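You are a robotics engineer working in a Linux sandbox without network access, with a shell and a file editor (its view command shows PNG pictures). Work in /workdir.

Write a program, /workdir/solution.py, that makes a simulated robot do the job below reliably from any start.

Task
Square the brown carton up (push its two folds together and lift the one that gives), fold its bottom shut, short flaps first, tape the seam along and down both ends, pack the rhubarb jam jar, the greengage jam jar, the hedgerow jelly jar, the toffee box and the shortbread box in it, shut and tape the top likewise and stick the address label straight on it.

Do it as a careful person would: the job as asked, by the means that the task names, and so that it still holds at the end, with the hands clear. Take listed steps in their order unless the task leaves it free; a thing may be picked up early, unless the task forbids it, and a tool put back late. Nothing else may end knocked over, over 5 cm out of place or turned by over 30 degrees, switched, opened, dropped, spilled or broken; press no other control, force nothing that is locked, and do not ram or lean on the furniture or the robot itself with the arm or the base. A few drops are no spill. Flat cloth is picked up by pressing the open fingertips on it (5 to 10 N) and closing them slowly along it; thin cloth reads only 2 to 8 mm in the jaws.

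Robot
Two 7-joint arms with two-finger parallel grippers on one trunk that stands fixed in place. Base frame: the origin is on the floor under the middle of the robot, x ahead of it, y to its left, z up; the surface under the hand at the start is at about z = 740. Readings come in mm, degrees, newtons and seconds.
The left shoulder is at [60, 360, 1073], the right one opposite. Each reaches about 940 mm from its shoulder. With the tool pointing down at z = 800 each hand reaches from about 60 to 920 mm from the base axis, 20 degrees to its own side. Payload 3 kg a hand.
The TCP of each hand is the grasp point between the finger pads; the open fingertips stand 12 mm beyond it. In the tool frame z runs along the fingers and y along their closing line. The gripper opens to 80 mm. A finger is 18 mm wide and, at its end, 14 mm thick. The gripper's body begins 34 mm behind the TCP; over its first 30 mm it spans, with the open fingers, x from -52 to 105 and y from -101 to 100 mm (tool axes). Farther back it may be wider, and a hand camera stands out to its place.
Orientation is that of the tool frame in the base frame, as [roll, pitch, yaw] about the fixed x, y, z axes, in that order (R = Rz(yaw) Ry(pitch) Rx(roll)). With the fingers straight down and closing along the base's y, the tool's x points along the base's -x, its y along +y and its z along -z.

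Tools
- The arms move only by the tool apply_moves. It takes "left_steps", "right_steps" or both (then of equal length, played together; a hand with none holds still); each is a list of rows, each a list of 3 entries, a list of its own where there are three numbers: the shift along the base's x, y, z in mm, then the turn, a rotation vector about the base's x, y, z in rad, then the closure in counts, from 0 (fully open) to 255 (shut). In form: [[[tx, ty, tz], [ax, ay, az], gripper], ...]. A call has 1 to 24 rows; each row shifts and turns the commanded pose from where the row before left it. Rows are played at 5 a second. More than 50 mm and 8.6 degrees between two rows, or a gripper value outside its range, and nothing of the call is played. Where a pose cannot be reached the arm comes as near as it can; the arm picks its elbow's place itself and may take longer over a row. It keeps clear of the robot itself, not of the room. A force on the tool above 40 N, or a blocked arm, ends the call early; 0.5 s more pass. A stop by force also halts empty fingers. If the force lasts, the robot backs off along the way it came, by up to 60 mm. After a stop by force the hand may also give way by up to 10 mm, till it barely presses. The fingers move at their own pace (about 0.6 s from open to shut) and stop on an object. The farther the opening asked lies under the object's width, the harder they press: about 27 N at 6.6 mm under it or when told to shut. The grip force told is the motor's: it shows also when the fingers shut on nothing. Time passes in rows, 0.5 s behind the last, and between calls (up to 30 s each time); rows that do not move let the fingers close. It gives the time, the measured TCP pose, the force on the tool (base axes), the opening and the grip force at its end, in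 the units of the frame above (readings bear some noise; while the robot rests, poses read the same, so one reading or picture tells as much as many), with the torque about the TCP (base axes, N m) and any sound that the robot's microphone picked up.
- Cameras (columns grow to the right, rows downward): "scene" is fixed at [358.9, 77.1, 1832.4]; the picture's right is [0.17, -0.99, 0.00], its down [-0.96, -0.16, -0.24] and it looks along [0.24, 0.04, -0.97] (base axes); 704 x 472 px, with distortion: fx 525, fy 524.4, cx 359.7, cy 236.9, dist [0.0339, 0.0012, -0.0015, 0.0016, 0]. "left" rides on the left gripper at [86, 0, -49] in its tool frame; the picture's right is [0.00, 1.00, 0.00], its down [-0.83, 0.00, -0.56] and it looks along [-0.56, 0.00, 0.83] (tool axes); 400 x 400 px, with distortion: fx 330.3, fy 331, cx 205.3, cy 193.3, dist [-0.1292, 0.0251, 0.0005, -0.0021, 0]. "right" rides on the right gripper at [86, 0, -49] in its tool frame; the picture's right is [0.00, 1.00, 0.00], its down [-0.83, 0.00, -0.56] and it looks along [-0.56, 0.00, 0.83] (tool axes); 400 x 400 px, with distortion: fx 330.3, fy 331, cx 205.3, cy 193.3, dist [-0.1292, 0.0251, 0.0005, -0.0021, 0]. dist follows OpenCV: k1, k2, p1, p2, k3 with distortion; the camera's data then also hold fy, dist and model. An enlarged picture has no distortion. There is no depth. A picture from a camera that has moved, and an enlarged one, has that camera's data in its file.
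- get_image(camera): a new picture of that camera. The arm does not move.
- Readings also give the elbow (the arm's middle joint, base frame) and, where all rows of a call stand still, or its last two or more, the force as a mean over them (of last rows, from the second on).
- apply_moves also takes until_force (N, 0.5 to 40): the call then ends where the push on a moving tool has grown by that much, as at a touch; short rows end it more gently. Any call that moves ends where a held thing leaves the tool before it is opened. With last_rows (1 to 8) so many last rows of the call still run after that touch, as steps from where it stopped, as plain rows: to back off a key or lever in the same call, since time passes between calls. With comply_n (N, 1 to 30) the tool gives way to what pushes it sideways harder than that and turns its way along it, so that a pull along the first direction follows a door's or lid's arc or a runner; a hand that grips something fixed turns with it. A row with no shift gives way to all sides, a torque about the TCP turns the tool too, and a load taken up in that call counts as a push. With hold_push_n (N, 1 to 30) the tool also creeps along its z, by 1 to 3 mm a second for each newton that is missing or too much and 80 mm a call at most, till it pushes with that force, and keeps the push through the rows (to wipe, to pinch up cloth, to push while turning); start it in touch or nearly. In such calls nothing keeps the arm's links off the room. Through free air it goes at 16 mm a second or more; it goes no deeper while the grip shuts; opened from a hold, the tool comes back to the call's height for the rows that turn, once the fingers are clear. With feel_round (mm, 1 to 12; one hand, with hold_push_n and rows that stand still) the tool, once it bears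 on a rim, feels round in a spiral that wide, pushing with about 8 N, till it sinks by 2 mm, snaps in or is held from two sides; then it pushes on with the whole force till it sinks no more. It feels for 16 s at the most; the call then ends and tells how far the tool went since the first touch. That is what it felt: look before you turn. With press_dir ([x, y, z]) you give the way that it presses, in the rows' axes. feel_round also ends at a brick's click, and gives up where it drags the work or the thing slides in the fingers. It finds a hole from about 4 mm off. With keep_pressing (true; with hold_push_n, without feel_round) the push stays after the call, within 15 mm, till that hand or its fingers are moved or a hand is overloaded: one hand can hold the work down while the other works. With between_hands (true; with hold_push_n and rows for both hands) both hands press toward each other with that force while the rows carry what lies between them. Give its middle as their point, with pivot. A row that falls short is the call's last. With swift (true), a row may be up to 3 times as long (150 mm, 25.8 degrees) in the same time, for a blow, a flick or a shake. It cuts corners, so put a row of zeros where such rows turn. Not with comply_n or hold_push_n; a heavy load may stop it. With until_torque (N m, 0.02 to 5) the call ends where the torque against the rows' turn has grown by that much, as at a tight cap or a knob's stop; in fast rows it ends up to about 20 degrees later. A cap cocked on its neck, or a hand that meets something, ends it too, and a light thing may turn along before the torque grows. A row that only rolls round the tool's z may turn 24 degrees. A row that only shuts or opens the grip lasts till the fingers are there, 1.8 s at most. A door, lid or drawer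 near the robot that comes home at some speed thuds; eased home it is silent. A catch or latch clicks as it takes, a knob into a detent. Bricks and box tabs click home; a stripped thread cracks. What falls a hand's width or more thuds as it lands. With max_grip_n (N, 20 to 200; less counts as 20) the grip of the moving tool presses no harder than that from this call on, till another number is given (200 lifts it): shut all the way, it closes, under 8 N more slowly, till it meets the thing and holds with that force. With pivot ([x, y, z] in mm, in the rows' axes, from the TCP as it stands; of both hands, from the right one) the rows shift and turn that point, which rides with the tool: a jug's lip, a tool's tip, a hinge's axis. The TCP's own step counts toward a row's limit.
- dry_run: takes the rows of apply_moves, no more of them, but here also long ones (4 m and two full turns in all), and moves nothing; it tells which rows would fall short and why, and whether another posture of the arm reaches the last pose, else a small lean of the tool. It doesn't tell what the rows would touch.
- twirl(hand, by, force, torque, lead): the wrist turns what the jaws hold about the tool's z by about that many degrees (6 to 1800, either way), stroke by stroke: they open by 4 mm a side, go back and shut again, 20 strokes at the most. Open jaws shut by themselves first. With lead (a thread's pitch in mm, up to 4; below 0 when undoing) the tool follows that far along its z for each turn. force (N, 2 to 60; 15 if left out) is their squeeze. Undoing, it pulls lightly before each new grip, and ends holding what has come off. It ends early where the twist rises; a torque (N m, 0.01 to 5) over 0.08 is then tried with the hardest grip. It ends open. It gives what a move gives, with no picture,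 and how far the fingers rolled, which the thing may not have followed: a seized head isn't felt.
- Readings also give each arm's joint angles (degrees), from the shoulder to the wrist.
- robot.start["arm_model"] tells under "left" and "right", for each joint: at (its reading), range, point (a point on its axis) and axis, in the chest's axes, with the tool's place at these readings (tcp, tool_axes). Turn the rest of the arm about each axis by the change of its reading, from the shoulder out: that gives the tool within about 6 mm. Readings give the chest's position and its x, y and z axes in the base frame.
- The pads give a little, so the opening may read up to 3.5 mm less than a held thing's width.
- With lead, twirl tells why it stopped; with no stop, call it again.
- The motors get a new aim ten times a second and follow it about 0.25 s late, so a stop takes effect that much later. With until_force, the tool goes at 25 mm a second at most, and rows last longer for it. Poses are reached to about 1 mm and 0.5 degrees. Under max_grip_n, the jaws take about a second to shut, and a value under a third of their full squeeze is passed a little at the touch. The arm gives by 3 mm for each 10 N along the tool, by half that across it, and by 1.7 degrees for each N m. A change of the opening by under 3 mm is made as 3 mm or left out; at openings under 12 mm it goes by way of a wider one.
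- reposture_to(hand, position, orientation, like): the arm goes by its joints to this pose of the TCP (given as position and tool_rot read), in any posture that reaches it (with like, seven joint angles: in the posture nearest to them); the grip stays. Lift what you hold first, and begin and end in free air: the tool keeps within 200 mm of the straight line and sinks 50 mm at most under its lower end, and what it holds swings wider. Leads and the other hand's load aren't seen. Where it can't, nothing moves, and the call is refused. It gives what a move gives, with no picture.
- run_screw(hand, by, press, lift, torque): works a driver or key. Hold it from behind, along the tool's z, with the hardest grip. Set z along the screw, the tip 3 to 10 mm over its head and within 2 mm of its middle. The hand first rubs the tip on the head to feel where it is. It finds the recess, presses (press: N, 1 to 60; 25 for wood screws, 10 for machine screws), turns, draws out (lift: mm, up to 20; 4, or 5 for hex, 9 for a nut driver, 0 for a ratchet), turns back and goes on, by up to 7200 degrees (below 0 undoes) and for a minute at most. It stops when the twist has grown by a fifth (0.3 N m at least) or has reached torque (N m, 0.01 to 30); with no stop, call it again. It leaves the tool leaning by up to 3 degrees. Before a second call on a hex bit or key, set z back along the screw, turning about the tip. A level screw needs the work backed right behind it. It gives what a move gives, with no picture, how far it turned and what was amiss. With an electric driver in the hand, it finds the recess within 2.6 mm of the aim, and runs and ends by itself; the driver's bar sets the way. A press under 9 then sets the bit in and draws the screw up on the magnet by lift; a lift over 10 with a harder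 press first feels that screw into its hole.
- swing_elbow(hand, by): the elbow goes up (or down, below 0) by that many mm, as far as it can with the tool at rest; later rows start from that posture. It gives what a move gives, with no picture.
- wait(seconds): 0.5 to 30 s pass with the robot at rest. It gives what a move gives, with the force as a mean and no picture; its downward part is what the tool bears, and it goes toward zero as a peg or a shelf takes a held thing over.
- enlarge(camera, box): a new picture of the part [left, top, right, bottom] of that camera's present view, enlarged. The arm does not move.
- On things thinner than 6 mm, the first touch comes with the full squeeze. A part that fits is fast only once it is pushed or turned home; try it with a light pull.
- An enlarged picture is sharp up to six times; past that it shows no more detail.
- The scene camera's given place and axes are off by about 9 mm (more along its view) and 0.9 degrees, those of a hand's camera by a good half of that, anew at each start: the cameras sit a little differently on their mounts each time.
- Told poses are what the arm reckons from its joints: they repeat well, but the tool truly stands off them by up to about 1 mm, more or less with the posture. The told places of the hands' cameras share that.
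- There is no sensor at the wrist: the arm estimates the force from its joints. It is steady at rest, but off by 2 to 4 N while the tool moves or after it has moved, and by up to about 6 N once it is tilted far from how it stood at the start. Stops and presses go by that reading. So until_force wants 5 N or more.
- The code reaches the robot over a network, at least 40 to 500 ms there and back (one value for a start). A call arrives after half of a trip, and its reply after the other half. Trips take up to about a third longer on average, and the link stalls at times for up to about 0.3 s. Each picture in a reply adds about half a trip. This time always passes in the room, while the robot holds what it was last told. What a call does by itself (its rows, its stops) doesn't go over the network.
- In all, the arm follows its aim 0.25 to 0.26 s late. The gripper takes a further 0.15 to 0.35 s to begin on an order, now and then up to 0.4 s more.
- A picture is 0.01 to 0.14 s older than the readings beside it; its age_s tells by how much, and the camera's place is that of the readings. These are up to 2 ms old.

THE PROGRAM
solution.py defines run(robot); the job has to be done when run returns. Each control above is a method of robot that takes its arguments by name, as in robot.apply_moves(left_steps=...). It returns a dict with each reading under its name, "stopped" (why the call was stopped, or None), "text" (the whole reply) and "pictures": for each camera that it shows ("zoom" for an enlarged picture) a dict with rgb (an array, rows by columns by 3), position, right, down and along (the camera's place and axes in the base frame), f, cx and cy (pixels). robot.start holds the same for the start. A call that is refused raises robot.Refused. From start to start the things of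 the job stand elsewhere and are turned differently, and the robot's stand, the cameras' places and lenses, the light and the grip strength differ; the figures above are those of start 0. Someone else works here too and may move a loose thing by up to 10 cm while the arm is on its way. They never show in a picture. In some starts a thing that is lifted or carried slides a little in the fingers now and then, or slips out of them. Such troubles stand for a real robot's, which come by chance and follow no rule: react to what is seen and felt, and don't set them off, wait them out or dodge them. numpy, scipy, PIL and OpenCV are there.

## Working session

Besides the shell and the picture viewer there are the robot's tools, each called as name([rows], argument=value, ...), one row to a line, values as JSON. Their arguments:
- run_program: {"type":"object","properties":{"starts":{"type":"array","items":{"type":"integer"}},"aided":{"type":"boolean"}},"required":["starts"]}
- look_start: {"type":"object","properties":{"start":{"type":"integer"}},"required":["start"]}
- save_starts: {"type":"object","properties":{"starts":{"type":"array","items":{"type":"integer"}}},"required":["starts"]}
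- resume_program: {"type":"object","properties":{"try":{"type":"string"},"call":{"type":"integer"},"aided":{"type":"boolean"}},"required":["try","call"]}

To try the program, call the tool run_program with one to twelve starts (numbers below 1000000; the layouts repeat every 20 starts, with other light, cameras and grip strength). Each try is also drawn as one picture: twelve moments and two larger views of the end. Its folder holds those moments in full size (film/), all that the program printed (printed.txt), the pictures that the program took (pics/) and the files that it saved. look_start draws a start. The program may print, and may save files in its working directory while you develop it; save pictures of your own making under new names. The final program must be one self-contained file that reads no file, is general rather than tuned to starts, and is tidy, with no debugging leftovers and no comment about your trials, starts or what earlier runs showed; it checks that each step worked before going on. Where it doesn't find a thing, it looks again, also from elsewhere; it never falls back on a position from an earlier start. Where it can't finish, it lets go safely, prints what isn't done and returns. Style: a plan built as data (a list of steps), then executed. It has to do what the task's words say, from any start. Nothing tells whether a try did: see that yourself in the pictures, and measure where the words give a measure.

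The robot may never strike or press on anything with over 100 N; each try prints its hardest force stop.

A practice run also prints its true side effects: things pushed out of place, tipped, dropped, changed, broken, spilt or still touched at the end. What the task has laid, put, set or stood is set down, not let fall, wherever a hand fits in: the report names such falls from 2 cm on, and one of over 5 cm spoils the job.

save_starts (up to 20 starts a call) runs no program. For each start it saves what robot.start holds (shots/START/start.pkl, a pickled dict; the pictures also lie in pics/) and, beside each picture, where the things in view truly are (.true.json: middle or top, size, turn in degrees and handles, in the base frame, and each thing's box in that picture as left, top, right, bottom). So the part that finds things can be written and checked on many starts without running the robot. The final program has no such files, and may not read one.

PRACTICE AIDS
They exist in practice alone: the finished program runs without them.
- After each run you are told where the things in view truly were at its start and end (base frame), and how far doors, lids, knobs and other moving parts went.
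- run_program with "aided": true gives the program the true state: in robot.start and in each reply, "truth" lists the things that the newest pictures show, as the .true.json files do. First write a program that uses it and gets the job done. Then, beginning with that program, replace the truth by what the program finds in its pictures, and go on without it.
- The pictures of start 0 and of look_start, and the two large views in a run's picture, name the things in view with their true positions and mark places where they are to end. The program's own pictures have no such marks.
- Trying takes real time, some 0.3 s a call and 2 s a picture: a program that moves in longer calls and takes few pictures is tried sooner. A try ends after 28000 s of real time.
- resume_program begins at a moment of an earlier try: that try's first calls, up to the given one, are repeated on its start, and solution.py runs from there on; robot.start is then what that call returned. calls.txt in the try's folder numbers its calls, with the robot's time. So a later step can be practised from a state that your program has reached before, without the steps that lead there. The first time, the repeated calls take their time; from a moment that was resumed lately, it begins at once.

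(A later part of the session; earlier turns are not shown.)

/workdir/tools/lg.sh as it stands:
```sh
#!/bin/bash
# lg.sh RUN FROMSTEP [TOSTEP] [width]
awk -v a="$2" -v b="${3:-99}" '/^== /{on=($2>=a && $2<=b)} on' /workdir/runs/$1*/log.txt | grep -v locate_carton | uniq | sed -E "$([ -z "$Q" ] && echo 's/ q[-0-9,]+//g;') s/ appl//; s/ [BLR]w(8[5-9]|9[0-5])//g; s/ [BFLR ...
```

run_program(starts=[81,82,83,84,93,97,98,99], aided=true)

```text
start 81: the program ran to its end; ended at 1221 s after 500 calls; force stops 0; side effects: none; picture: runs/082_start81/film.png
truly, at the start (base frame, mm): brown carton middle [640.0, 162.0, 742.0], turned -90.0 degrees; rhubarb jam jar middle [594.0, 357.0, 771.0], turned -98.0 degrees; brown carton inside top [596.0, 162.0, 823.0], turned -90.0 degrees; greengage jam jar middle [315.0, 459.0, 771.0], turned 161.0 degrees; hedgerow jelly jar middle [414.0, 37.0, 771.0], turned 115.0 degrees; toffee box middle [432.0, 256.0, 770.0], turned 162.0 degrees; shortbread box middle [735.0, 351.0, 767.0], turned 132.0 degrees; address label middle [569.0, -377.0, 815.0], turned -90.0 degrees; brown carton back wall middle [641.0, 2.0, 751.0], turned to 178.0 degrees (shut 90.0, open 0.0); brown carton back bottom flap middle [550.0, 1.0, 751.0], turned to 0.0 degrees (shut 90.0, open 0.0); brown carton back top flap middle [733.0, 3.0, 751.0], turned to 0.0 degrees (shut 90.0, open 0.0); carton leaflet middle [882.0, 63.0, 873.0], turned -93.0 degrees; red tape gun middle [544.0, -187.0, 769.0], turned 17.0 degrees; brown carton left bottom flap middle [552.0, 196.0, 748.0], turned to 0.0 degrees (shut 90.0, open 0.0); brown carton front bottom flap middle [549.0, 161.0, 742.0], turned to 0.0 degrees (shut 90.0, open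 0.0); brown carton left wall middle [640.0, 197.0, 748.0], turned to 2.0 degrees (shut 90.0, open 0.0)
truly, at the end (base frame, mm): brown carton middle [542.0, 191.0, 792.0], turned 0.0 degrees; address label middle [551.0, 72.0, 845.0], turned -90.0 degrees; label feeder middle [595.0, -377.0, 777.0], turned -90.0 degrees; brown carton front top flap middle [542.0, 151.0, 843.0], turned to 90.2 degrees (shut 90.0, open 0.0); brown carton left top flap middle [468.0, 111.0, 839.0], turned to 90.0 degrees (shut 90.0, open 0.0); red tape gun middle [550.0, -193.0, 769.0], turned 17.0 degrees; brown carton left wall middle [427.0, 110.0, 792.0], turned to 88.3 degrees (shut 90.0, open 0.0); brown carton right top flap middle [620.0, 108.0, 839.0], turned to 90.0 degrees (shut 90.0, open 0.0); brown carton back top flap middle [546.0, 68.0, 843.0], turned to 90.3 degrees (shut 90.0, open 0.0)
truly, parts that move: brown carton back wall turns from 90 (shut) to 0 (open) degrees: 178 at the start, 49.4 to 178 on the way, 91.7 at the end; brown carton back bottom flap turns from 90 (shut) to 0 (open) degrees: 0 at the start, -0.3 to 90.3 on the way, 90 at the end; brown carton back top flap turns from 90 (shut) to 0 (open) degrees: 0 at the start, -138.3 to 90.3 on the way, 90.3 at the end; brown carton left bottom flap turns from 90 (shut) to 0 (open) degrees: 0 at the start, 0 to 144.2 on the way, 89.7 at the end; brown carton front bottom flap turns from 90 (shut) to 0 (open) degrees: 0 at the start, 0 to 90.3 on the way, 90 at the end; brown carton left wall turns from 90 (shut) to 0 (open) degrees: 2 at the start, 2 to 130.6 on the way, 88.3 at the end; brown carton front top flap turns from 90 (shut) to 0 (open) degrees: 0 at the start, -139.6 to 90.3 on the way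, 90.2 at the end; brown carton left top flap turns from 90 (shut) to 0 (open) degrees: 0 at the start, -25.3 to 107.3 on the way, 90 at the end
The carton is packed, taped and labelled.

start 82: the program ran to its end; ended at 1109 s after 475 calls; force stops 0; side effects: none; picture: runs/082_start82/film.png
truly, at the start (base frame, mm): brown carton middle [595.0, -5.0, 742.0], turned -90.0 degrees; rhubarb jam jar middle [456.0, 200.0, 771.0], turned -66.0 degrees; brown carton inside top [550.0, -5.0, 823.0], turned -90.0 degrees; greengage jam jar middle [794.0, 251.0, 771.0], turned 114.0 degrees; hedgerow jelly jar middle [548.0, 253.0, 771.0], turned -152.0 degrees; toffee box middle [800.0, 90.0, 770.0], turned 20.0 degrees; shortbread box middle [628.0, 288.0, 767.0], turned 106.0 degrees; address label middle [685.0, -520.0, 815.0], turned -90.0 degrees; brown carton back wall middle [595.0, -165.0, 751.0], turned to 178.0 degrees (shut 90.0, open 0.0); brown carton back top flap middle [686.0, -165.0, 751.0], turned to 0.0 degrees (shut 90.0, open 0.0); brown carton back bottom flap middle [504.0, -165.0, 751.0], turned to 0.0 degrees (shut 90.0, open 0.0); red tape gun middle [619.0, -373.0, 769.0], turned 5.0 degrees; brown carton front top flap middle [686.0, -5.0, 742.0], turned to 0.0 degrees (shut 90.0, open 0.0); brown carton left wall middle [595.0, 30.0, 748.0], turned to 2.0 degrees (shut 90.0, open 0.0); brown carton left top flap middle [682.0, 30.0, 748.0], turned to 0.0 degrees (shut 90.0, open 0.0); brown carton front bottom flap middle [504.0, -5.0, 742.0], turned to 0.0 degrees (shut 90.0, open 0.0)
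truly, at the end (base frame, mm): brown carton middle [537.0, 159.0, 792.0], turned 1.0 degrees; address label middle [543.0, 40.0, 845.0], turned -88.0 degrees; red tape gun middle [624.0, -375.0, 769.0], turned 5.0 degrees; brown carton front top flap middle [537.0, 118.0, 843.0], turned to 90.2 degrees (shut 90.0, open 0.0); brown carton left top flap middle [464.0, 76.0, 839.0], turned to 90.0 degrees (shut 90.0, open 0.0); label feeder middle [711.0, -520.0, 777.0], turned -90.0 degrees
truly, parts that move: brown carton back wall turns from 90 (shut) to 0 (open) degrees: 178 at the start, 49.4 to 178 on the way, 91.5 at the end; brown carton back top flap turns from 90 (shut) to 0 (open) degrees: 0 at the start, -139.2 to 90.3 on the way, 90.3 at the end; brown carton back bottom flap turns from 90 (shut) to 0 (open) degrees: 0 at the start, -0.1 to 90.3 on the way, 90 at the end; brown carton front top flap turns from 90 (shut) to 0 (open) degrees: 0 at the start, -139.1 to 90.3 on the way, 90.2 at the end; brown carton left wall turns from 90 (shut) to 0 (open) degrees: 2 at the start, 2 to 130.6 on the way, 88.5 at the end; brown carton left top flap turns from 90 (shut) to 0 (open) degrees: 0 at the start, -25.5 to 106.5 on the way, 90 at the end; brown carton front bottom flap turns from 90 (shut) to 0 (open) degrees: 0 at the start, 0 to 90.3 on the way, 90 at the end; brown carton left bottom flap turns from 90 (shut) to 0 (open) degrees: 0 at the start, 0 to 141.1 on the way, 89.7 at the end
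clear the work spot: stopped in row 4 (left hand): the held thing left the tool
The carton is packed, taped and labelled.

start 83: the program ran to its end; ended at 1149 s after 467 calls; force stops 0; side effects: none; picture: runs/082_start83/film.png
truly, at the start (base frame, mm): brown carton middle [604.0, 57.0, 742.0], turned -76.0 degrees; rhubarb jam jar middle [482.0, 299.0, 771.0], turned -50.0 degrees; brown carton inside top [560.0, 46.0, 823.0], turned -76.0 degrees; greengage jam jar middle [597.0, 236.0, 771.0], turned 162.0 degrees; hedgerow jelly jar middle [454.0, 211.0, 771.0], turned 11.0 degrees; toffee box middle [644.0, 324.0, 770.0], turned 15.0 degrees; shortbread box middle [739.0, 379.0, 767.0], turned -131.0 degrees; address label middle [685.0, -470.0, 815.0], turned -90.0 degrees; brown carton back bottom flap middle [554.0, -120.0, 751.0], turned to 0.0 degrees (shut 90.0, open 0.0); brown carton back wall middle [642.0, -98.0, 751.0], turned to 178.0 degrees (shut 90.0, open 0.0); red tape gun middle [615.0, -311.0, 769.0], turned -1.0 degrees; brown carton front bottom flap middle [515.0, 35.0, 742.0], turned to 0.0 degrees (shut 90.0, open 0.0); brown carton back top flap middle [731.0, -76.0, 751.0], turned to 0.0 degrees (shut 90.0, open 0.0); brown carton left bottom flap middle [510.0, 70.0, 748.0], turned to 0.0 degrees (shut 90.0, open 0.0); brown carton left wall middle [595.0, 91.0, 748.0], turned to 2.0 degrees (shut 90.0, open 0.0); brown carton front top flap middle [692.0, 79.0, 742.0], turned to 0.0 degrees (shut 90.0, open 0.0)
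truly, at the end (base frame, mm): brown carton middle [535.0, 183.0, 792.0], turned 3.0 degrees; address label middle [532.0, 61.0, 845.0], turned -87.0 degrees; brown carton front top flap middle [537.0, 142.0, 843.0], turned to 90.2 degrees (shut 90.0, open 0.0); red tape gun middle [618.0, -310.0, 769.0], turned -1.0 degrees; brown carton left top flap middle [465.0, 98.0, 839.0], turned to 89.9 degrees (shut 90.0, open 0.0); label feeder middle [711.0, -470.0, 777.0], turned -90.0 degrees; brown carton right top flap middle [617.0, 104.0, 839.0], turned to 89.9 degrees (shut 90.0, open 0.0); brown carton left wall middle [424.0, 95.0, 792.0], turned to 88.5 degrees (shut 90.0, open 0.0); brown carton back top flap middle [545.0, 60.0, 843.0], turned to 90.2 degrees (shut 90.0, open 0.0)
truly, parts that move: brown carton back bottom flap turns from 90 (shut) to 0 (open) degrees: 0 at the start, 0 to 90.3 on the way, 90 at the end; brown carton back wall turns from 90 (shut) to 0 (open) degrees: 178 at the start, 49.6 to 178 on the way, 91.5 at the end; brown carton front bottom flap turns from 90 (shut) to 0 (open) degrees: 0 at the start, 0 to 90.3 on the way, 90 at the end; brown carton back top flap turns from 90 (shut) to 0 (open) degrees: 0 at the start, -139.1 to 90.3 on the way, 90.2 at the end; brown carton left bottom flap turns from 90 (shut) to 0 (open) degrees: 0 at the start, 0 to 142.5 on the way, 89.7 at the end; brown carton left wall turns from 90 (shut) to 0 (open) degrees: 2 at the start, 2 to 130.4 on the way, 88.5 at the end; brown carton front top flap turns from 90 (shut) to 0 (open) degrees: 0 at the start, -138 to 90.3 on the way, 90.2 at the end; brown carton left top flap turns from 90 (shut) to 0 (open) degrees: 0 at the start, -25.4 to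 106.5 on the way, 89.9 at the end
The carton is packed, taped and labelled.

start 84: the program ran to its end; ended at 1092 s after 406 calls; force stops 3, the hardest at 54 N; side effects: none; picture: runs/082_start84/film.png
truly, at the start (base frame, mm): brown carton middle [516.0, 91.0, 742.0], turned -96.0 degrees; rhubarb jam jar middle [542.0, 274.0, 771.0], turned -104.0 degrees; brown carton inside top [472.0, 96.0, 823.0], turned -96.0 degrees; greengage jam jar middle [466.0, 291.0, 771.0], turned -173.0 degrees; hedgerow jelly jar middle [782.0, 313.0, 771.0], turned -8.0 degrees; toffee box middle [758.0, 397.0, 770.0], turned -68.0 degrees; shortbread box middle [668.0, 318.0, 767.0], turned -9.0 degrees; address label middle [635.0, -420.0, 815.0], turned -90.0 degrees; red tape gun middle [572.0, -269.0, 769.0], turned 3.0 degrees; brown carton back top flap middle [590.0, -78.0, 751.0], turned to 0.0 degrees (shut 90.0, open 0.0); brown carton right top flap middle [582.0, -112.0, 745.0], turned to -0.0 degrees (shut 90.0, open 0.0); brown carton back wall middle [499.0, -68.0, 751.0], turned to 178.0 degrees (shut 90.0, open 0.0); brown carton right wall middle [495.0, -103.0, 745.0], turned to 2.0 degrees (shut 90.0, open 0.0); brown carton left bottom flap middle [433.0, 135.0, 748.0], turned to 0.0 degrees (shut 90.0, open 0.0); brown carton left wall middle [520.0, 126.0, 748.0], turned to 2.0 degrees (shut 90.0, open 0.0); brown carton left top flap middle [607.0, 116.0, 748.0], turned to 0.0 degrees (shut 90.0, open 0.0)
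truly, at the end (base frame, mm): brown carton middle [545.0, 189.0, 792.0], turned 1.0 degrees; rhubarb jam jar middle [481.0, 130.0, 778.0], turned -103.0 degrees; greengage jam jar middle [612.0, 134.0, 778.0], turned -171.0 degrees; hedgerow jelly jar middle [548.0, 132.0, 774.0], turned 23.0 degrees; toffee box middle [501.0, 79.0, 777.0], turned -180.0 degrees; shortbread box middle [599.0, 81.0, 775.0], turned -179.0 degrees; address label middle [635.0, -421.0, 815.0], turned -90.0 degrees; brown carton front top flap middle [545.0, 166.0, 877.0], turned to 33.7 degrees (shut 90.0, open 0.0); red tape gun middle [448.0, -212.0, 784.0], turned -8.0 degrees; label feeder middle [661.0, -421.0, 777.0], turned -90.0 degrees; brown carton left top flap middle [472.0, 106.0, 841.0], turned to 86.9 degrees (shut 90.0, open 0.0); brown carton right top flap middle [624.0, 107.0, 841.0], turned to 86.9 degrees (shut 90.0, open 0.0); brown carton left wall middle [431.0, 105.0, 792.0], turned to 88.9 degrees (shut 90.0, open 0.0); brown carton back top flap middle [550.0, 48.0, 877.0], turned to 33.8 degrees (shut 90.0, open 0.0)
truly, parts that move: brown carton back top flap turns from 90 (shut) to 0 (open) degrees: 0 at the start, -139 to 90.3 on the way, 33.8 at the end; brown carton right top flap turns from 90 (shut) to 0 (open) degrees: -0 at the start, -25.5 to 107.9 on the way, 86.9 at the end; brown carton back wall turns from 90 (shut) to 0 (open) degrees: 178 at the start, 49.9 to 178 on the way, 91.1 at the end; brown carton right wall turns from 90 (shut) to 0 (open) degrees: 2 at the start, 2 to 130.1 on the way, 88.9 at the end; brown carton left bottom flap turns from 90 (shut) to 0 (open) degrees: 0 at the start, 0 to 143.6 on the way, 89.7 at the end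; brown carton left wall turns from 90 (shut) to 0 (open) degrees: 2 at the start, 2 to 130.1 on the way, 88.9 at the end; brown carton left top flap turns from 90 (shut) to 0 (open) degrees: 0 at the start, -25.5 to 107 on the way, 86.9 at the end; brown carton back bottom flap turns from 90 (shut) to 0 (open) degrees: 0 at the start, -0.3 to 90.3 on the way, 90 at the end
tape the top: the gun has turned in the fingers
Not done: tape the top; put the tape gun back; check the top tape; peel the label off; lay the label on; press

start 93: the program ran to its end; ended at 1236 s after 537 calls; force stops 0; side effects: none; picture: runs/082_start93/film.png
truly, at the start (base frame, mm): brown carton middle [391.0, 18.0, 742.0], turned -90.0 degrees; rhubarb jam jar middle [357.0, 185.0, 771.0], turned 106.0 degrees; brown carton inside top [346.0, 18.0, 823.0], turned -90.0 degrees; greengage jam jar middle [382.0, 315.0, 771.0], turned 20.0 degrees; hedgerow jelly jar middle [638.0, 301.0, 771.0], turned 8.0 degrees; toffee box middle [664.0, 96.0, 770.0], turned -16.0 degrees; shortbread box middle [456.0, 249.0, 767.0], turned 98.0 degrees; address label middle [519.0, -527.0, 815.0], turned -91.0 degrees; brown carton back top flap middle [483.0, -141.0, 751.0], turned to 0.0 degrees (shut 90.0, open 0.0); red tape gun middle [537.0, -342.0, 769.0], turned 1.0 degrees; brown carton back wall middle [392.0, -142.0, 751.0], turned to 178.0 degrees (shut 90.0, open 0.0); brown carton front top flap middle [482.0, 19.0, 742.0], turned to 0.0 degrees (shut 90.0, open 0.0); brown carton back bottom flap middle [300.0, -142.0, 751.0], turned to 0.0 degrees (shut 90.0, open 0.0); brown carton left top flap middle [478.0, 54.0, 748.0], turned to 0.0 degrees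 (shut 90.0, open 0.0); brown carton left wall middle [390.0, 53.0, 748.0], turned to 2.0 degrees (shut 90.0, open 0.0); brown carton front bottom flap middle [299.0, 18.0, 742.0], turned to 0.0 degrees (shut 90.0, open 0.0)
truly, at the end (base frame, mm): brown carton middle [494.0, 190.0, 792.0], turned 3.0 degrees; address label middle [495.0, 72.0, 845.0], turned -86.0 degrees; red tape gun middle [539.0, -342.0, 769.0], turned 2.0 degrees; brown carton front top flap middle [496.0, 149.0, 843.0], turned to 90.2 degrees (shut 90.0, open 0.0); label feeder middle [545.0, -528.0, 777.0], turned -91.0 degrees; brown carton left top flap middle [423.0, 105.0, 839.0], turned to 89.9 degrees (shut 90.0, open 0.0); brown carton right top flap middle [575.0, 112.0, 839.0], turned to 89.9 degrees (shut 90.0, open 0.0); brown carton back top flap middle [503.0, 67.0, 843.0], turned to 90.2 degrees (shut 90.0, open 0.0); brown carton left wall middle [383.0, 102.0, 792.0], turned to 89.1 degrees (shut 90.0, open 0.0)
truly, parts that move: brown carton back top flap turns from 90 (shut) to 0 (open) degrees: 0 at the start, -139.6 to 90.3 on the way, 90.2 at the end; brown carton back wall turns from 90 (shut) to 0 (open) degrees: 178 at the start, 48.9 to 178 on the way, 90.9 at the end; brown carton front top flap turns from 90 (shut) to 0 (open) degrees: 0 at the start, -139.4 to 90.3 on the way, 90.2 at the end; brown carton back bottom flap turns from 90 (shut) to 0 (open) degrees: 0 at the start, -0.1 to 90.3 on the way, 90 at the end; brown carton left top flap turns from 90 (shut) to 0 (open) degrees: 0 at the start, -25.4 to 107.9 on the way, 89.9 at the end; brown carton left wall turns from 90 (shut) to 0 (open) degrees: 2 at the start, 2 to 131.1 on the way, 89.1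 at the end; brown carton front bottom flap turns from 90 (shut) to 0 (open) degrees: 0 at the start, 0 to 90.3 on the way, 90 at the end; brown carton left bottom flap turns from 90 (shut) to 0 (open) degrees: 0 at the start, 0 to 143.1 on the way, 89.7 at the end
pack the shortbread box: stopped in row 4 (left hand): the held thing left the tool
tape the top: stopped in row 12 (right hand): the held thing left the tool
The carton is packed, taped and labelled.

start 97: the program ran to its end; ended at 1204 s after 485 calls; force stops 0; side effects: none; picture: runs/082_start97/film.png
truly, at the start (base frame, mm): brown carton middle [595.0, 236.0, 742.0], turned -109.0 degrees; rhubarb jam jar middle [479.0, 484.0, 771.0], turned 157.0 degrees; brown carton inside top [553.0, 251.0, 823.0], turned -109.0 degrees; greengage jam jar middle [429.0, 261.0, 771.0], turned -37.0 degrees; hedgerow jelly jar middle [372.0, 496.0, 771.0], turned 126.0 degrees; toffee box middle [684.0, 483.0, 770.0], turned 179.0 degrees; shortbread box middle [603.0, 439.0, 767.0], turned 78.0 degrees; address label middle [546.0, -329.0, 815.0], turned -90.0 degrees; brown carton back top flap middle [629.0, 55.0, 751.0], turned to 0.0 degrees (shut 90.0, open 0.0); brown carton right top flap middle [614.0, 23.0, 745.0], turned to -0.0 degrees (shut 90.0, open 0.0); brown carton back wall middle [543.0, 85.0, 751.0], turned to 178.0 degrees (shut 90.0, open 0.0); brown carton right wall middle [531.0, 52.0, 745.0], turned to 2.0 degrees (shut 90.0, open 0.0); red tape gun middle [578.0, -157.0, 769.0], turned 5.0 degrees; brown carton right bottom flap middle [448.0, 81.0, 745.0], turned to -0.0 degrees (shut 90.0, open 0.0); brown carton back bottom flap middle [456.0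, 115.0, 751.0], turned to 0.0 degrees (shut 90.0, open 0.0); carton leaflet middle [867.0, 10.0, 873.0], turned -92.0 degrees
truly, at the end (base frame, mm): brown carton middle [531.0, 218.0, 792.0], turned 0.0 degrees; address label middle [531.0, 97.0, 845.0], turned -89.0 degrees; brown carton front top flap middle [531.0, 178.0, 843.0], turned to 90.2 degrees (shut 90.0, open 0.0); label feeder middle [572.0, -329.0, 777.0], turned -90.0 degrees; brown carton left top flap middle [456.0, 137.0, 839.0], turned to 89.9 degrees (shut 90.0, open 0.0); brown carton right top flap middle [608.0, 136.0, 839.0], turned to 89.9 degrees (shut 90.0, open 0.0); brown carton back top flap middle [534.0, 95.0, 843.0], turned to 90.2 degrees (shut 90.0, open 0.0); brown carton left wall middle [415.0, 136.0, 792.0], turned to 89.0 degrees (shut 90.0, open 0.0); red tape gun middle [578.0, -160.0, 769.0], turned 4.0 degrees
truly, parts that move: brown carton back top flap turns from 90 (shut) to 0 (open) degrees: 0 at the start, -138.6 to 90.3 on the way, 90.2 at the end; brown carton right top flap turns from 90 (shut) to 0 (open) degrees: -0 at the start, -25.6 to 107.5 on the way, 89.9 at the end; brown carton back wall turns from 90 (shut) to 0 (open) degrees: 178 at the start, 49.3 to 178 on the way, 91 at the end; brown carton right wall turns from 90 (shut) to 0 (open) degrees: 2 at the start, 2 to 130.7 on the way, 89 at the end; brown carton right bottom flap turns from 90 (shut) to 0 (open) degrees: -0 at the start, -0 to 143.1 on the way, 89.7 at the end; brown carton back bottom flap turns from 90 (shut) to 0 (open) degrees: 0 at the start, 0 to 90.3 on the way, 90 at the end; brown carton left bottom flap turns from 90 (shut) to 0 (open) degrees: 0 at the start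, 0 to 140.8 on the way, 89.7 at the end; brown carton front bottom flap turns from 90 (shut) to 0 (open) degrees: 0 at the start, 0 to 90.3 on the way, 90 at the end
The carton is packed, taped and labelled.

start 98: the program ran to its end; ended at 1343 s after 521 calls; force stops 0; side effects: none; picture: runs/082_start98/film.png
truly, at the start (base frame, mm): brown carton middle [597.0, 102.0, 742.0], turned -89.0 degrees; rhubarb jam jar middle [719.0, 316.0, 771.0], turned -86.0 degrees; brown carton inside top [553.0, 101.0, 823.0], turned -89.0 degrees; greengage jam jar middle [453.0, 387.0, 771.0], turned 148.0 degrees; hedgerow jelly jar middle [467.0, 267.0, 771.0], turned -29.0 degrees; toffee box middle [641.0, 449.0, 770.0], turned 153.0 degrees; shortbread box middle [615.0, 327.0, 767.0], turned -106.0 degrees; address label middle [616.0, -424.0, 815.0], turned -91.0 degrees; brown carton back bottom flap middle [509.0, -59.0, 751.0], turned to 0.0 degrees (shut 90.0, open 0.0); brown carton back wall middle [600.0, -58.0, 751.0], turned to 178.0 degrees (shut 90.0, open 0.0); brown carton front bottom flap middle [506.0, 100.0, 742.0], turned to 0.0 degrees (shut 90.0, open 0.0); brown carton left bottom flap middle [509.0, 136.0, 748.0], turned to 0.0 degrees (shut 90.0, open 0.0); brown carton back top flap middle [691.0, -56.0, 751.0], turned to 0.0 degrees (shut 90.0, open 0.0); brown carton left wall middle [597.0, 137.0, 748.0], turned to 2.0 degrees (shut 90.0, open 0.0); red tape gun middle [599.0, -270.0, 769.0], turned 6.0 degrees; brown carton front top flap middle [689.0, 104.0, 742.0], turned to 0.0 degrees (shut 90.0, open 0.0)
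truly, at the end (base frame, mm): brown carton middle [537.0, 182.0, 792.0], turned 0.0 degrees; address label middle [539.0, 62.0, 846.0], turned -89.0 degrees; brown carton front top flap middle [537.0, 142.0, 843.0], turned to 90.2 degrees (shut 90.0, open 0.0); label feeder middle [642.0, -424.0, 777.0], turned -91.0 degrees; brown carton left top flap middle [464.0, 101.0, 839.0], turned to 90.0 degrees (shut 90.0, open 0.0); red tape gun middle [604.0, -265.0, 769.0], turned 7.0 degrees; brown carton right top flap middle [616.0, 99.0, 839.0], turned to 90.0 degrees (shut 90.0, open 0.0); brown carton left wall middle [423.0, 100.0, 792.0], turned to 88.0 degrees (shut 90.0, open 0.0); brown carton back top flap middle [543.0, 59.0, 843.0], turned to 90.3 degrees (shut 90.0, open 0.0)
truly, parts that move: brown carton back bottom flap turns from 90 (shut) to 0 (open) degrees: 0 at the start, -0.1 to 90.3 on the way, 90 at the end; brown carton back wall turns from 90 (shut) to 0 (open) degrees: 178 at the start, 49.6 to 178 on the way, 92 at the end; brown carton front bottom flap turns from 90 (shut) to 0 (open) degrees: 0 at the start, 0 to 90.3 on the way, 90 at the end; brown carton left bottom flap turns from 90 (shut) to 0 (open) degrees: 0 at the start, 0 to 143.5 on the way, 89.7 at the end; brown carton back top flap turns from 90 (shut) to 0 (open) degrees: 0 at the start, -138.5 to 90.3 on the way, 90.3 at the end; brown carton left wall turns from 90 (shut) to 0 (open) degrees: 2 at the start, 2 to 130.4 on the way, 88 at the end; brown carton front top flap turns from 90 (shut) to 0 (open) degrees: 0 at the start, -138.7 to 90.3 on the way, 90.2 at the end; brown carton left top flap turns from 90 (shut) to 0 (open) degrees: 0 at the start, -25.5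 to 107.9 on the way, 90 at the end
tape the bottom: stopped in row 5 (right hand): the held thing left the tool
pack the toffee box: stopped in row 5 (left hand): the held thing left the tool
The carton is packed, taped and labelled.

start 99: the program ran to its end; ended at 628 s after 296 calls; force stops 4, the hardest at 40 N; side effects: parcel back bottom is still touched; parcel front bottom is still touched; picture: runs/082_start99/film.png
truly, at the start (base frame, mm): brown carton middle [389.0, 151.0, 742.0], turned -79.0 degrees; rhubarb jam jar middle [396.0, 443.0, 771.0], turned 96.0 degrees; brown carton inside top [345.0, 142.0, 823.0], turned -79.0 degrees; greengage jam jar middle [509.0, 443.0, 771.0], turned 95.0 degrees; hedgerow jelly jar middle [483.0, 334.0, 771.0], turned 42.0 degrees; toffee box middle [589.0, 105.0, 770.0], turned 25.0 degrees; shortbread box middle [612.0, 369.0, 767.0], turned -88.0 degrees; address label middle [636.0, -374.0, 815.0], turned -92.0 degrees; brown carton left top flap middle [468.0, 201.0, 748.0], turned to 0.0 degrees (shut 90.0, open 0.0); brown carton back top flap middle [509.0, 11.0, 751.0], turned to 0.0 degrees (shut 90.0, open 0.0); brown carton left wall middle [382.0, 185.0, 748.0], turned to 2.0 degrees (shut 90.0, open 0.0); brown carton front top flap middle [479.0, 168.0, 742.0], turned to 0.0 degrees (shut 90.0, open 0.0); brown carton back wall middle [419.0, -7.0, 751.0], turned to 178.0 degrees (shut 90.0, open 0.0); red tape gun middle [512.0, -208.0, 769.0], turned -7.0 degrees; brown carton left bottom flap middle [296.0, 169.0, 748.0], turned to 0.0 degrees (shut 90.0, open 0.0); brown carton front bottom flap middle [299.0, 133.0, 742.0], turned to 0.0 degrees (shut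 90.0, open 0.0)
truly, at the end (base frame, mm): brown carton middle [501.0, 192.0, 871.0], turned 179.0 degrees; rhubarb jam jar middle [398.0, 481.0, 771.0], turned 95.0 degrees; greengage jam jar middle [566.0, 481.0, 771.0], turned 94.0 degrees; hedgerow jelly jar middle [357.0, 379.0, 771.0], turned 42.0 degrees; toffee box middle [707.0, 446.0, 770.0], turned 24.0 degrees; shortbread box middle [642.0, 394.0, 767.0], turned -88.0 degrees; address label middle [636.0, -374.0, 815.0], turned -92.0 degrees; brown carton right bottom flap middle [421.0, 110.0, 919.0], turned to 89.0 degrees (shut 90.0, open 0.0); brown carton right wall middle [381.0, 112.0, 871.0], turned to 88.3 degrees (shut 90.0, open 0.0); brown carton back bottom flap middle [495.0, 66.0, 939.0], turned to 66.1 degrees (shut 90.0, open 0.0); brown carton front bottom flap middle [500.0, 155.0, 939.0], turned to 65.5 degrees (shut 90.0, open 0.0); brown carton back wall middle [494.0, 29.0, 871.0], turned to 91.7 degrees (shut 90.0, open 0.0); brown carton left bottom flap middle [574.0, 110.0, 919.0], turned to 89.0 degrees (shut 90.0, open 0.0); brown carton right top flap middle [381.0, 112.0, 784.0], turned to -0.0 degrees (shut 90.0, open 0.0); brown carton back top flap middle [494.0, 29.0, 780.0], turned to 0.7 degrees (shut 90.0, open 0.0); brown carton front top flap middle [501.0, 191.0, 780.0], turned to 1.1 degrees (shut 90.0, open 0.0)
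truly, parts that move: brown carton left top flap turns from 90 (shut) to 0 (open) degrees: 0 at the start, 0 to 0.2 on the way, 0.2 at the end; brown carton back top flap turns from 90 (shut) to 0 (open) degrees: 0 at the start, 0 to 1.5 on the way, 0.7 at the end; brown carton left wall turns from 90 (shut) to 0 (open) degrees: 2 at the start, 2 to 130.2 on the way, 88.3 at the end; brown carton front top flap turns from 90 (shut) to 0 (open) degrees: 0 at the start, 0 to 1.1 on the way, 1.1 at the end; brown carton back wall turns from 90 (shut) to 0 (open) degrees: 178 at the start, 49.8 to 178 on the way, 91.7 at the end; brown carton left bottom flap turns from 90 (shut) to 0 (open) degrees: 0 at the start, 0 to 142.8 on the way, 89 at the end; brown carton front bottom flap turns from 90 (shut) to 0 (open) degrees: 0 at the start, 0 to 90.3 on the way, 65.5 at the end; brown carton back bottom flap turns from 90 (shut) to 0 (open) degrees: 0 at the start, -0.3 to 90.3 on the way, 66.1 at the end
square the carton up: stopped in row 21 (left hand): the force on the tool passed its limit at 40 N (the readi
square the carton up: stopped in row 5 (left hand): the force on the tool passed its limit at 40 N (the readin
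square the carton up: stopped in row 14 (right hand): the force on the tool passed its limit at 40 N (the read
square the carton up: stopped in row 11 (right hand): the force on the tool passed its limit at 40 N (the read
tape the bottom: stopped in row 6 (right hand): the held thing left the tool
tape the bottom: a hand fell short of its aim
tape the bottom: a hand fell short of its aim
tape the bottom: a hand fell short of its aim
tape the bottom: a hand fell short of its aim
tape the bottom: a hand fell short of its aim
Not done: tape the bottom; put the tape gun back; check the bottom tape; turn the carton upright; spread the t
```

```bash
cd /workdir; grep -n "^== .* tape the top" runs/082_start84/log.txt; tools/lg.sh 082_start84 28 28 230 | head -50
```

```text
434:== 28 tape the top @373 t=1022 
== 28 tape the top @373 t=1022 
374 hold_shut:1290 |l 463,109,117 F-6,2,16 w50 (545,189,792 y1.0 t90) Bt90 Ft90 Lt90 
 fit card [547.2 107.8 -0.4 90. 90. 90. 90. ] -> [547.3 107.5 1.2 84. 94. 90.6 88.8] [82 66]
 fit card [547.2 99.8 -0.4 90. 90. 90. 90. ] -> [547.3 107.5 1.2 84.9 94.1 90.1 88.8] [83 67]
 flaps (90, 90, 90, 90) [0. 0. 0. 0.]
382 take_gun:1445 |r 545,-294,180 F0,-0,-1 w80 (545,189,792 y1.0 t90) Bt90 Ft90 Lt90 
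 fit red [ 563.4 -275.6 -3.5] -> [ 572.5 -275.1 2.9] [71]
384 grip_handle:1413 |r 537,-293,75 F0,-2,3 w80 (545,189,792 y1.0 t90) Bt90 Ft90 Lt90 
385 grip_handle:1414 |r 536,-294,29 F-1,-0,-0 w80 (545,189,792 y1.0 t90) Bt90 Ft90 Lt90 
386 grip_handle:1415 |r 545,-293,29 F-0,-1,1 w32 (545,189,792 y1.0 t90) Bt90 Ft90 Lt90 
387 grip_handle:1416 |r 546,-294,30 F-2,-0,6 w22g42 <red -28,17,1 t0> (545,189,792 y1.0 t90) Bt90 Ft90 Lt90 
388 carry_gun:1459 |r 601,-214,288 F-0,-3,-7 w25g42 <red -5,10,50 t109> (545,189,792 y1.0 t90) Bt90 Ft90 Lt90 
389 carry_gun:1459 |r 715,111,230 F2,-2,-9 w25g42 <red -4,11,50 t153> (545,189,792 y1.0 t90) Bt90 Ft90 Lt90 
 droop -34.1
!! tape the top: the gun has turned in the fingers
391 withdraw_gun:1592 |r 739,111,240 F0,-2,-9 w25g41 <red -5,11,49 t153> (545,189,792 y1.0 t90) Bt90 Ft90 Lt90 
392 withdraw_gun:1597 |r 740,-123,412 F0,-2,-8 w25g42 <red -4,11,50 t153> (545,189,792 y1.0 t90) Bt90 Ft90 Lt90 
393 free_hand:1761 |r 740,-123,412 F0,-2,-9 w25g42 <red -4,11,50 t153> (545,189,792 y1.0 t90) Bt90 Ft90 Lt90 
394 free_hand:1762 repo |r 545,-293,300 F0,-1,-5 w25g42 <red -5,11,49 t63> (545,189,792 y1.0 t90) Bt90 Ft90 Lt90 
395 free_hand:1764 |r 550,-286,164 F1,1,-2 w26g42 <red -10,9,42 t55> (545,189,792 y1.0 t90) Bt88 Ft88 Lt90 ['stops so far: 1, the hardest at 40 N'] stopped in row 7 (right hand): the force on the tool passed its limit at 40 N (the
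396 withdraw_gun:1597 |r 550,-286,230 F-1,0,-2 w25g42 <red -10,11,42 t55> (545,189,792 y1.0 t90) Bt88 Ft88 Lt90 ['stops so far: 1, the hardest at 40 N'] 
397 free_hand:1761 |r 551,-286,329 F0,-1,-5 w25g42 <red -10,10,42 t55> (545,189,792 y1.0 t90) Bt88 Ft88 Lt90 ['stops so far: 1, the hardest at 40 N'] 
398 free_hand:1762 repo |r 545,-293,301 F-0,-1,-4 w25g42 <red -10,11,42 t58> (545,189,792 y1.0 t90) Bt88 Ft88 Lt90 ['stops so far: 1, the hardest at 40 N'] 
399 free_hand:1764 |r 552,-285,157 F-2,2,3 w26g42 <red -11,10,40 t53> (545,189,792 y1.0 t90) Bt86 Ft86 Lt90 ['stops so far: 2, the hardest at 44 N'] stopped in row 8 (right hand): the force on the tool passed its limit at 44 N (th
400 withdraw_gun:1597 |r 551,-285,225 F0,-0,-5 w25g42 <red -11,11,40 t53> (545,189,792 y1.0 t90) Bt86 Ft86 Lt90 ['stops so far: 2, the hardest at 44 N'] 
401 free_hand:1761 |r 551,-286,328 F1,-1,-5 w25g42 <red -11,11,40 t53> (545,189,792 y1.0 t90) Bt86 Ft86 Lt90 ['stops so far: 2, the hardest at 44 N'] 
402 free_hand:1762 repo |r 545,-293,300 F0,-1,-3 w25g42 <red -11,11,39 t57> (545,189,792 y1.0 t90) Bt86 Ft86 Lt90 ['stops so far: 2, the hardest at 44 N'] 
403 free_hand:1764 |r 553,-285,155 F-0,-0,-0 w25g42 <red -12,11,39 t51> (545,189,792 y1.0 t90) Bt85 Ft84 Lt90 ['stops so far: 3, the hardest at 54 N'] stopped in row 7 (right hand): the force on the tool passed its limit at 54 N (
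 est [547.3 107.5 1.2]
404 set_down:589 |r 552,-285,155 F-1,1,1 w25g42 <red -11,11,38 t51> (545,189,792 y1.0 t90) Bt82 Ft82 Lt89 ['stops so far: 3, the hardest at 54 N'] stopped in row 1 (right hand): the force on the tool changed by as much as was aske
405 give_up:1791 |r 553,-285,155 F0,2,3 w80 (545,189,792 y1.0 t90) Bt82 Ft82 Lt89 ['stops so far: 3, the hardest at 54 N'] 
 moved red tape gun 567,-275,857 -> 448,-212,784 t90 seen 405
406 clear_hands:1718 |l 450,400,368 F-1,-2,-1 w80 |r 450,-401,369 F1,0,2 w80 (545,189,792 y1.0 t90) Bt34 Ft34 Lt87 Rt87 ['stops so far: 3, the hardest at 54 N'] 
!! Not done: tape the top; put the tape gun back; check the top tape; peel the label off; lay the label on; press the label down; check the label; clear the hands
```

```bash
cd /workdir; Q=1 tools/lg.sh 082_start99 11 11 300 | head -48
```

```text
== 11 tape the bottom @253 t=563 
254 hold_shut:1290 |l 413,112,196 F-2,-2,17 w49 q43,-7,-8,149,-1,38,35 (501,192,871 y179.0 t90) ['stops so far: 4, the hardest at 40 N'] 
 fit card [496.8 111.3 -0.5 90. 90. 90. 90. ] -> [496.4 113.9 -2.2 54. 104.3 87.8 88.9] [57 57]
 flaps (90, 90, 90, 90) [0. 0. 0. 0.]
262 take_gun:1445 |r 475,-225,178 F-0,-0,2 w80 q9,-4,9,149,1,35,23 (502,192,871 y179.0 t90) ['stops so far: 4, the hardest at 40 N'] 
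 fit red [ 509. -212. -12.] -> [ 506.5 -207.9 -6.1] [74]
264 grip_handle:1413 |r 467,-220,75 F0,1,1 w80 q10,13,8,150,-6,18,29 (502,192,871 y179.0 t90) ['stops so far: 4, the hardest at 40 N'] 
265 grip_handle:1414 |r 467,-220,28 F0,0,2 w80 q12,21,5,148,-9,11,32 (502,192,871 y179.0 t90) ['stops so far: 4, the hardest at 40 N'] 
266 grip_handle:1415 |r 476,-220,29 F-1,1,1 w32 q12,22,5,147,-9,12,31 (502,192,871 y179.0 t90) ['stops so far: 4, the hardest at 40 N'] 
267 grip_handle:1416 |r 476,-221,29 F-1,1,1 w22g34 q12,22,5,147,-9,12,31 <red -34,17,-0 t0> (502,192,871 y179.0 t90) ['stops so far: 4, the hardest at 40 N'] 
268 carry_gun:1459 |r 533,-165,314 F1,-4,-3 w22g34 q-1,7,-1,136,90,91,-29 <red -34,18,-0 t90> (502,192,871 y179.0 t90) ['stops so far: 4, the hardest at 40 N'] 
269 carry_gun:1459 |r 606,-134,357 F2,-3,0 w0g23 q1,12,2,123,93,87,9 (502,192,871 y179.0 t90) Bb88 Fb88 ['heard: thud', 'stops so far: 4, the hardest at 40 N'] stopped in row 6 (right hand): the held thing left the tool; the commanded pose is now the measured one
!! tape the bottom: stopped in row 6 (right hand): the held thing left the tool
270 free_hand:1761 |r 606,-134,357 F1,-3,0 w0g24 q1,12,2,123,93,87,9 (502,192,871 y179.0 t90) Bb88 Fb88 ['stops so far: 4, the hardest at 40 N'] 
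271 free_hand:1762 repo |r 476,-221,300 F-0,-1,0 w0g23 q9,-17,9,142,3,55,22 (502,192,871 y179.0 t90) Bb88 Fb88 ['stops so far: 4, the hardest at 40 N'] 
272 free_hand:1767 |r 477,-221,300 F0,-0,0 w80 q9,-17,9,141,3,55,22 (502,192,871 y179.0 t90) Bb88 Fb88 ['stops so far: 4, the hardest at 40 N'] 
273 free_hand:1768 |r 477,-221,300 F0,-0,0 w80 q9,-17,9,141,3,55,22 (502,192,871 y179.0 t90) Bb88 Fb88 ['stops so far: 4, the hardest at 40 N'] 
 est [496.4 113.9 -2.2]
== 11 tape the bottom @273 t=595 AGAIN
274 hold_shut:1290 |l 413,111,196 F-5,0,24 w50 q43,-7,-8,149,-1,37,35 (502,192,871 y179.0 t90) ['stops so far: 4, the hardest at 40 N'] 
 fit card [496.4 113.9 -2.2 90. 90. 90. 90. ] -> [496.5 113.4 -1.4 83.5 93.5 88.3 89.8] [60 59]
 flaps (90, 90, 90, 90) [0. 0. 0. 0.]
282 take_gun:1445 |r 605,-134,179 F-1,-1,1 w80 q23,18,-0,118,0,44,28 (502,191,871 y179.0 t90) ['stops so far: 4, the hardest at 40 N'] 
 fit red [731.2 -37.2 -54. ] -> [729.3 -49.6 -35.4] [32]
284 pinpoint:733 |r 544,-174,368 F-1,-1,-0 w80 q21,-1,1,113,-2,77,-8 (502,191,871 y179.0 t90) ['stops so far: 4, the hardest at 40 N'] 
 fit red [ 801. -33.8 -162. ] -> [ 803.9 -37.2 -159.6] [65]
 moved red tape gun 572,-166,1056 -> 801,-39,770 t3 seen 268
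286 take_gun:1445 |r 790,-32,236 F0,0,0 w80 q23,66,4,28,-4,85,-156 (502,191,871 y179.0 t90) ['stops so far: 4, the hardest at 40 N'] 
287 take_gun:1445 |r 790,-32,237 F0,0,0 w80 q23,66,4,28,-4,85,-156 (502,191,871 y179.0 t90) ['right hand out of reach, approached as far as the arm can: row 1 (row 1: the arm is stretched; short by 16.0 mm and 7.0 degrees)', 'stops so far: 4, the hardest at 40 N'] 
!! tape the bottom: a hand fell short of its aim
 est [496.5 113.4 -1.4]
== 11 tape the bottom @287 t=620 AGAIN
288 hold_shut:1290 |l 413,111,196 F-2,-0,24 w50 q43,-7,-8,149,-2,37,36 (502,191,871 y179.0 t90) ['stops so far: 4, the hardest at 40 N'] 
!! tape the bottom: a hand fell short of its aim
 est [496.5 113.4 -1.4]
== 11 tape the bottom @289 t=622 AGAIN
290 hold_shut:1290 |l 413,111,196 F-2,-0,24 w50 q43,-7,-8,149,-2,37,36 (502,191,871 y179.0 t90) ['stops so far: 4, the hardest at 40 N'] 
!! tape the bottom: a hand fell short of its aim
 est [496.5 113.4 -1.4]
== 11 tape the bottom @291 t=624 AGAIN
292 hold_shut:1290 |l 413,111,196 F-2,-0,24 w50 q43,-7,-8,149,-2,37,36 (502,191,871 y179.0 t90) ['stops so far: 4, the hardest at 40 N'] 
!! tape the bottom: a hand fell short of its aim
 est [496.5 113.4 -1.4]
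== 11 tape the bottom @293 t=626 AGAIN
294 hold_shut:1290 |l 413,111,196 F-2,-0,24 w50 q43,-7,-8,149,-2,37,36 (502,191,871 y179.0 t90) ['stops so far: 4, the hardest at 40 N'] 
!! tape the bottom: a hand fell short of its aim
 est [496.5 113.4 -1.4]
296 clear_hands:1718 |l 411,112,222 F-1,-1,0 w50 q42,-10,-7,148,-2,42,36 |r 783,-36,286 F-1,0,-1 w80 q24,61,2,30,-3,88,-156 (501,192,871 y179.0 t90) Bb66 Fb66 ['right hand out of reach, approached as far as the arm can: row 1 (row 1: the arm is stretched; short by 6.0 mm and 0.0 degrees)', 'stops so
```

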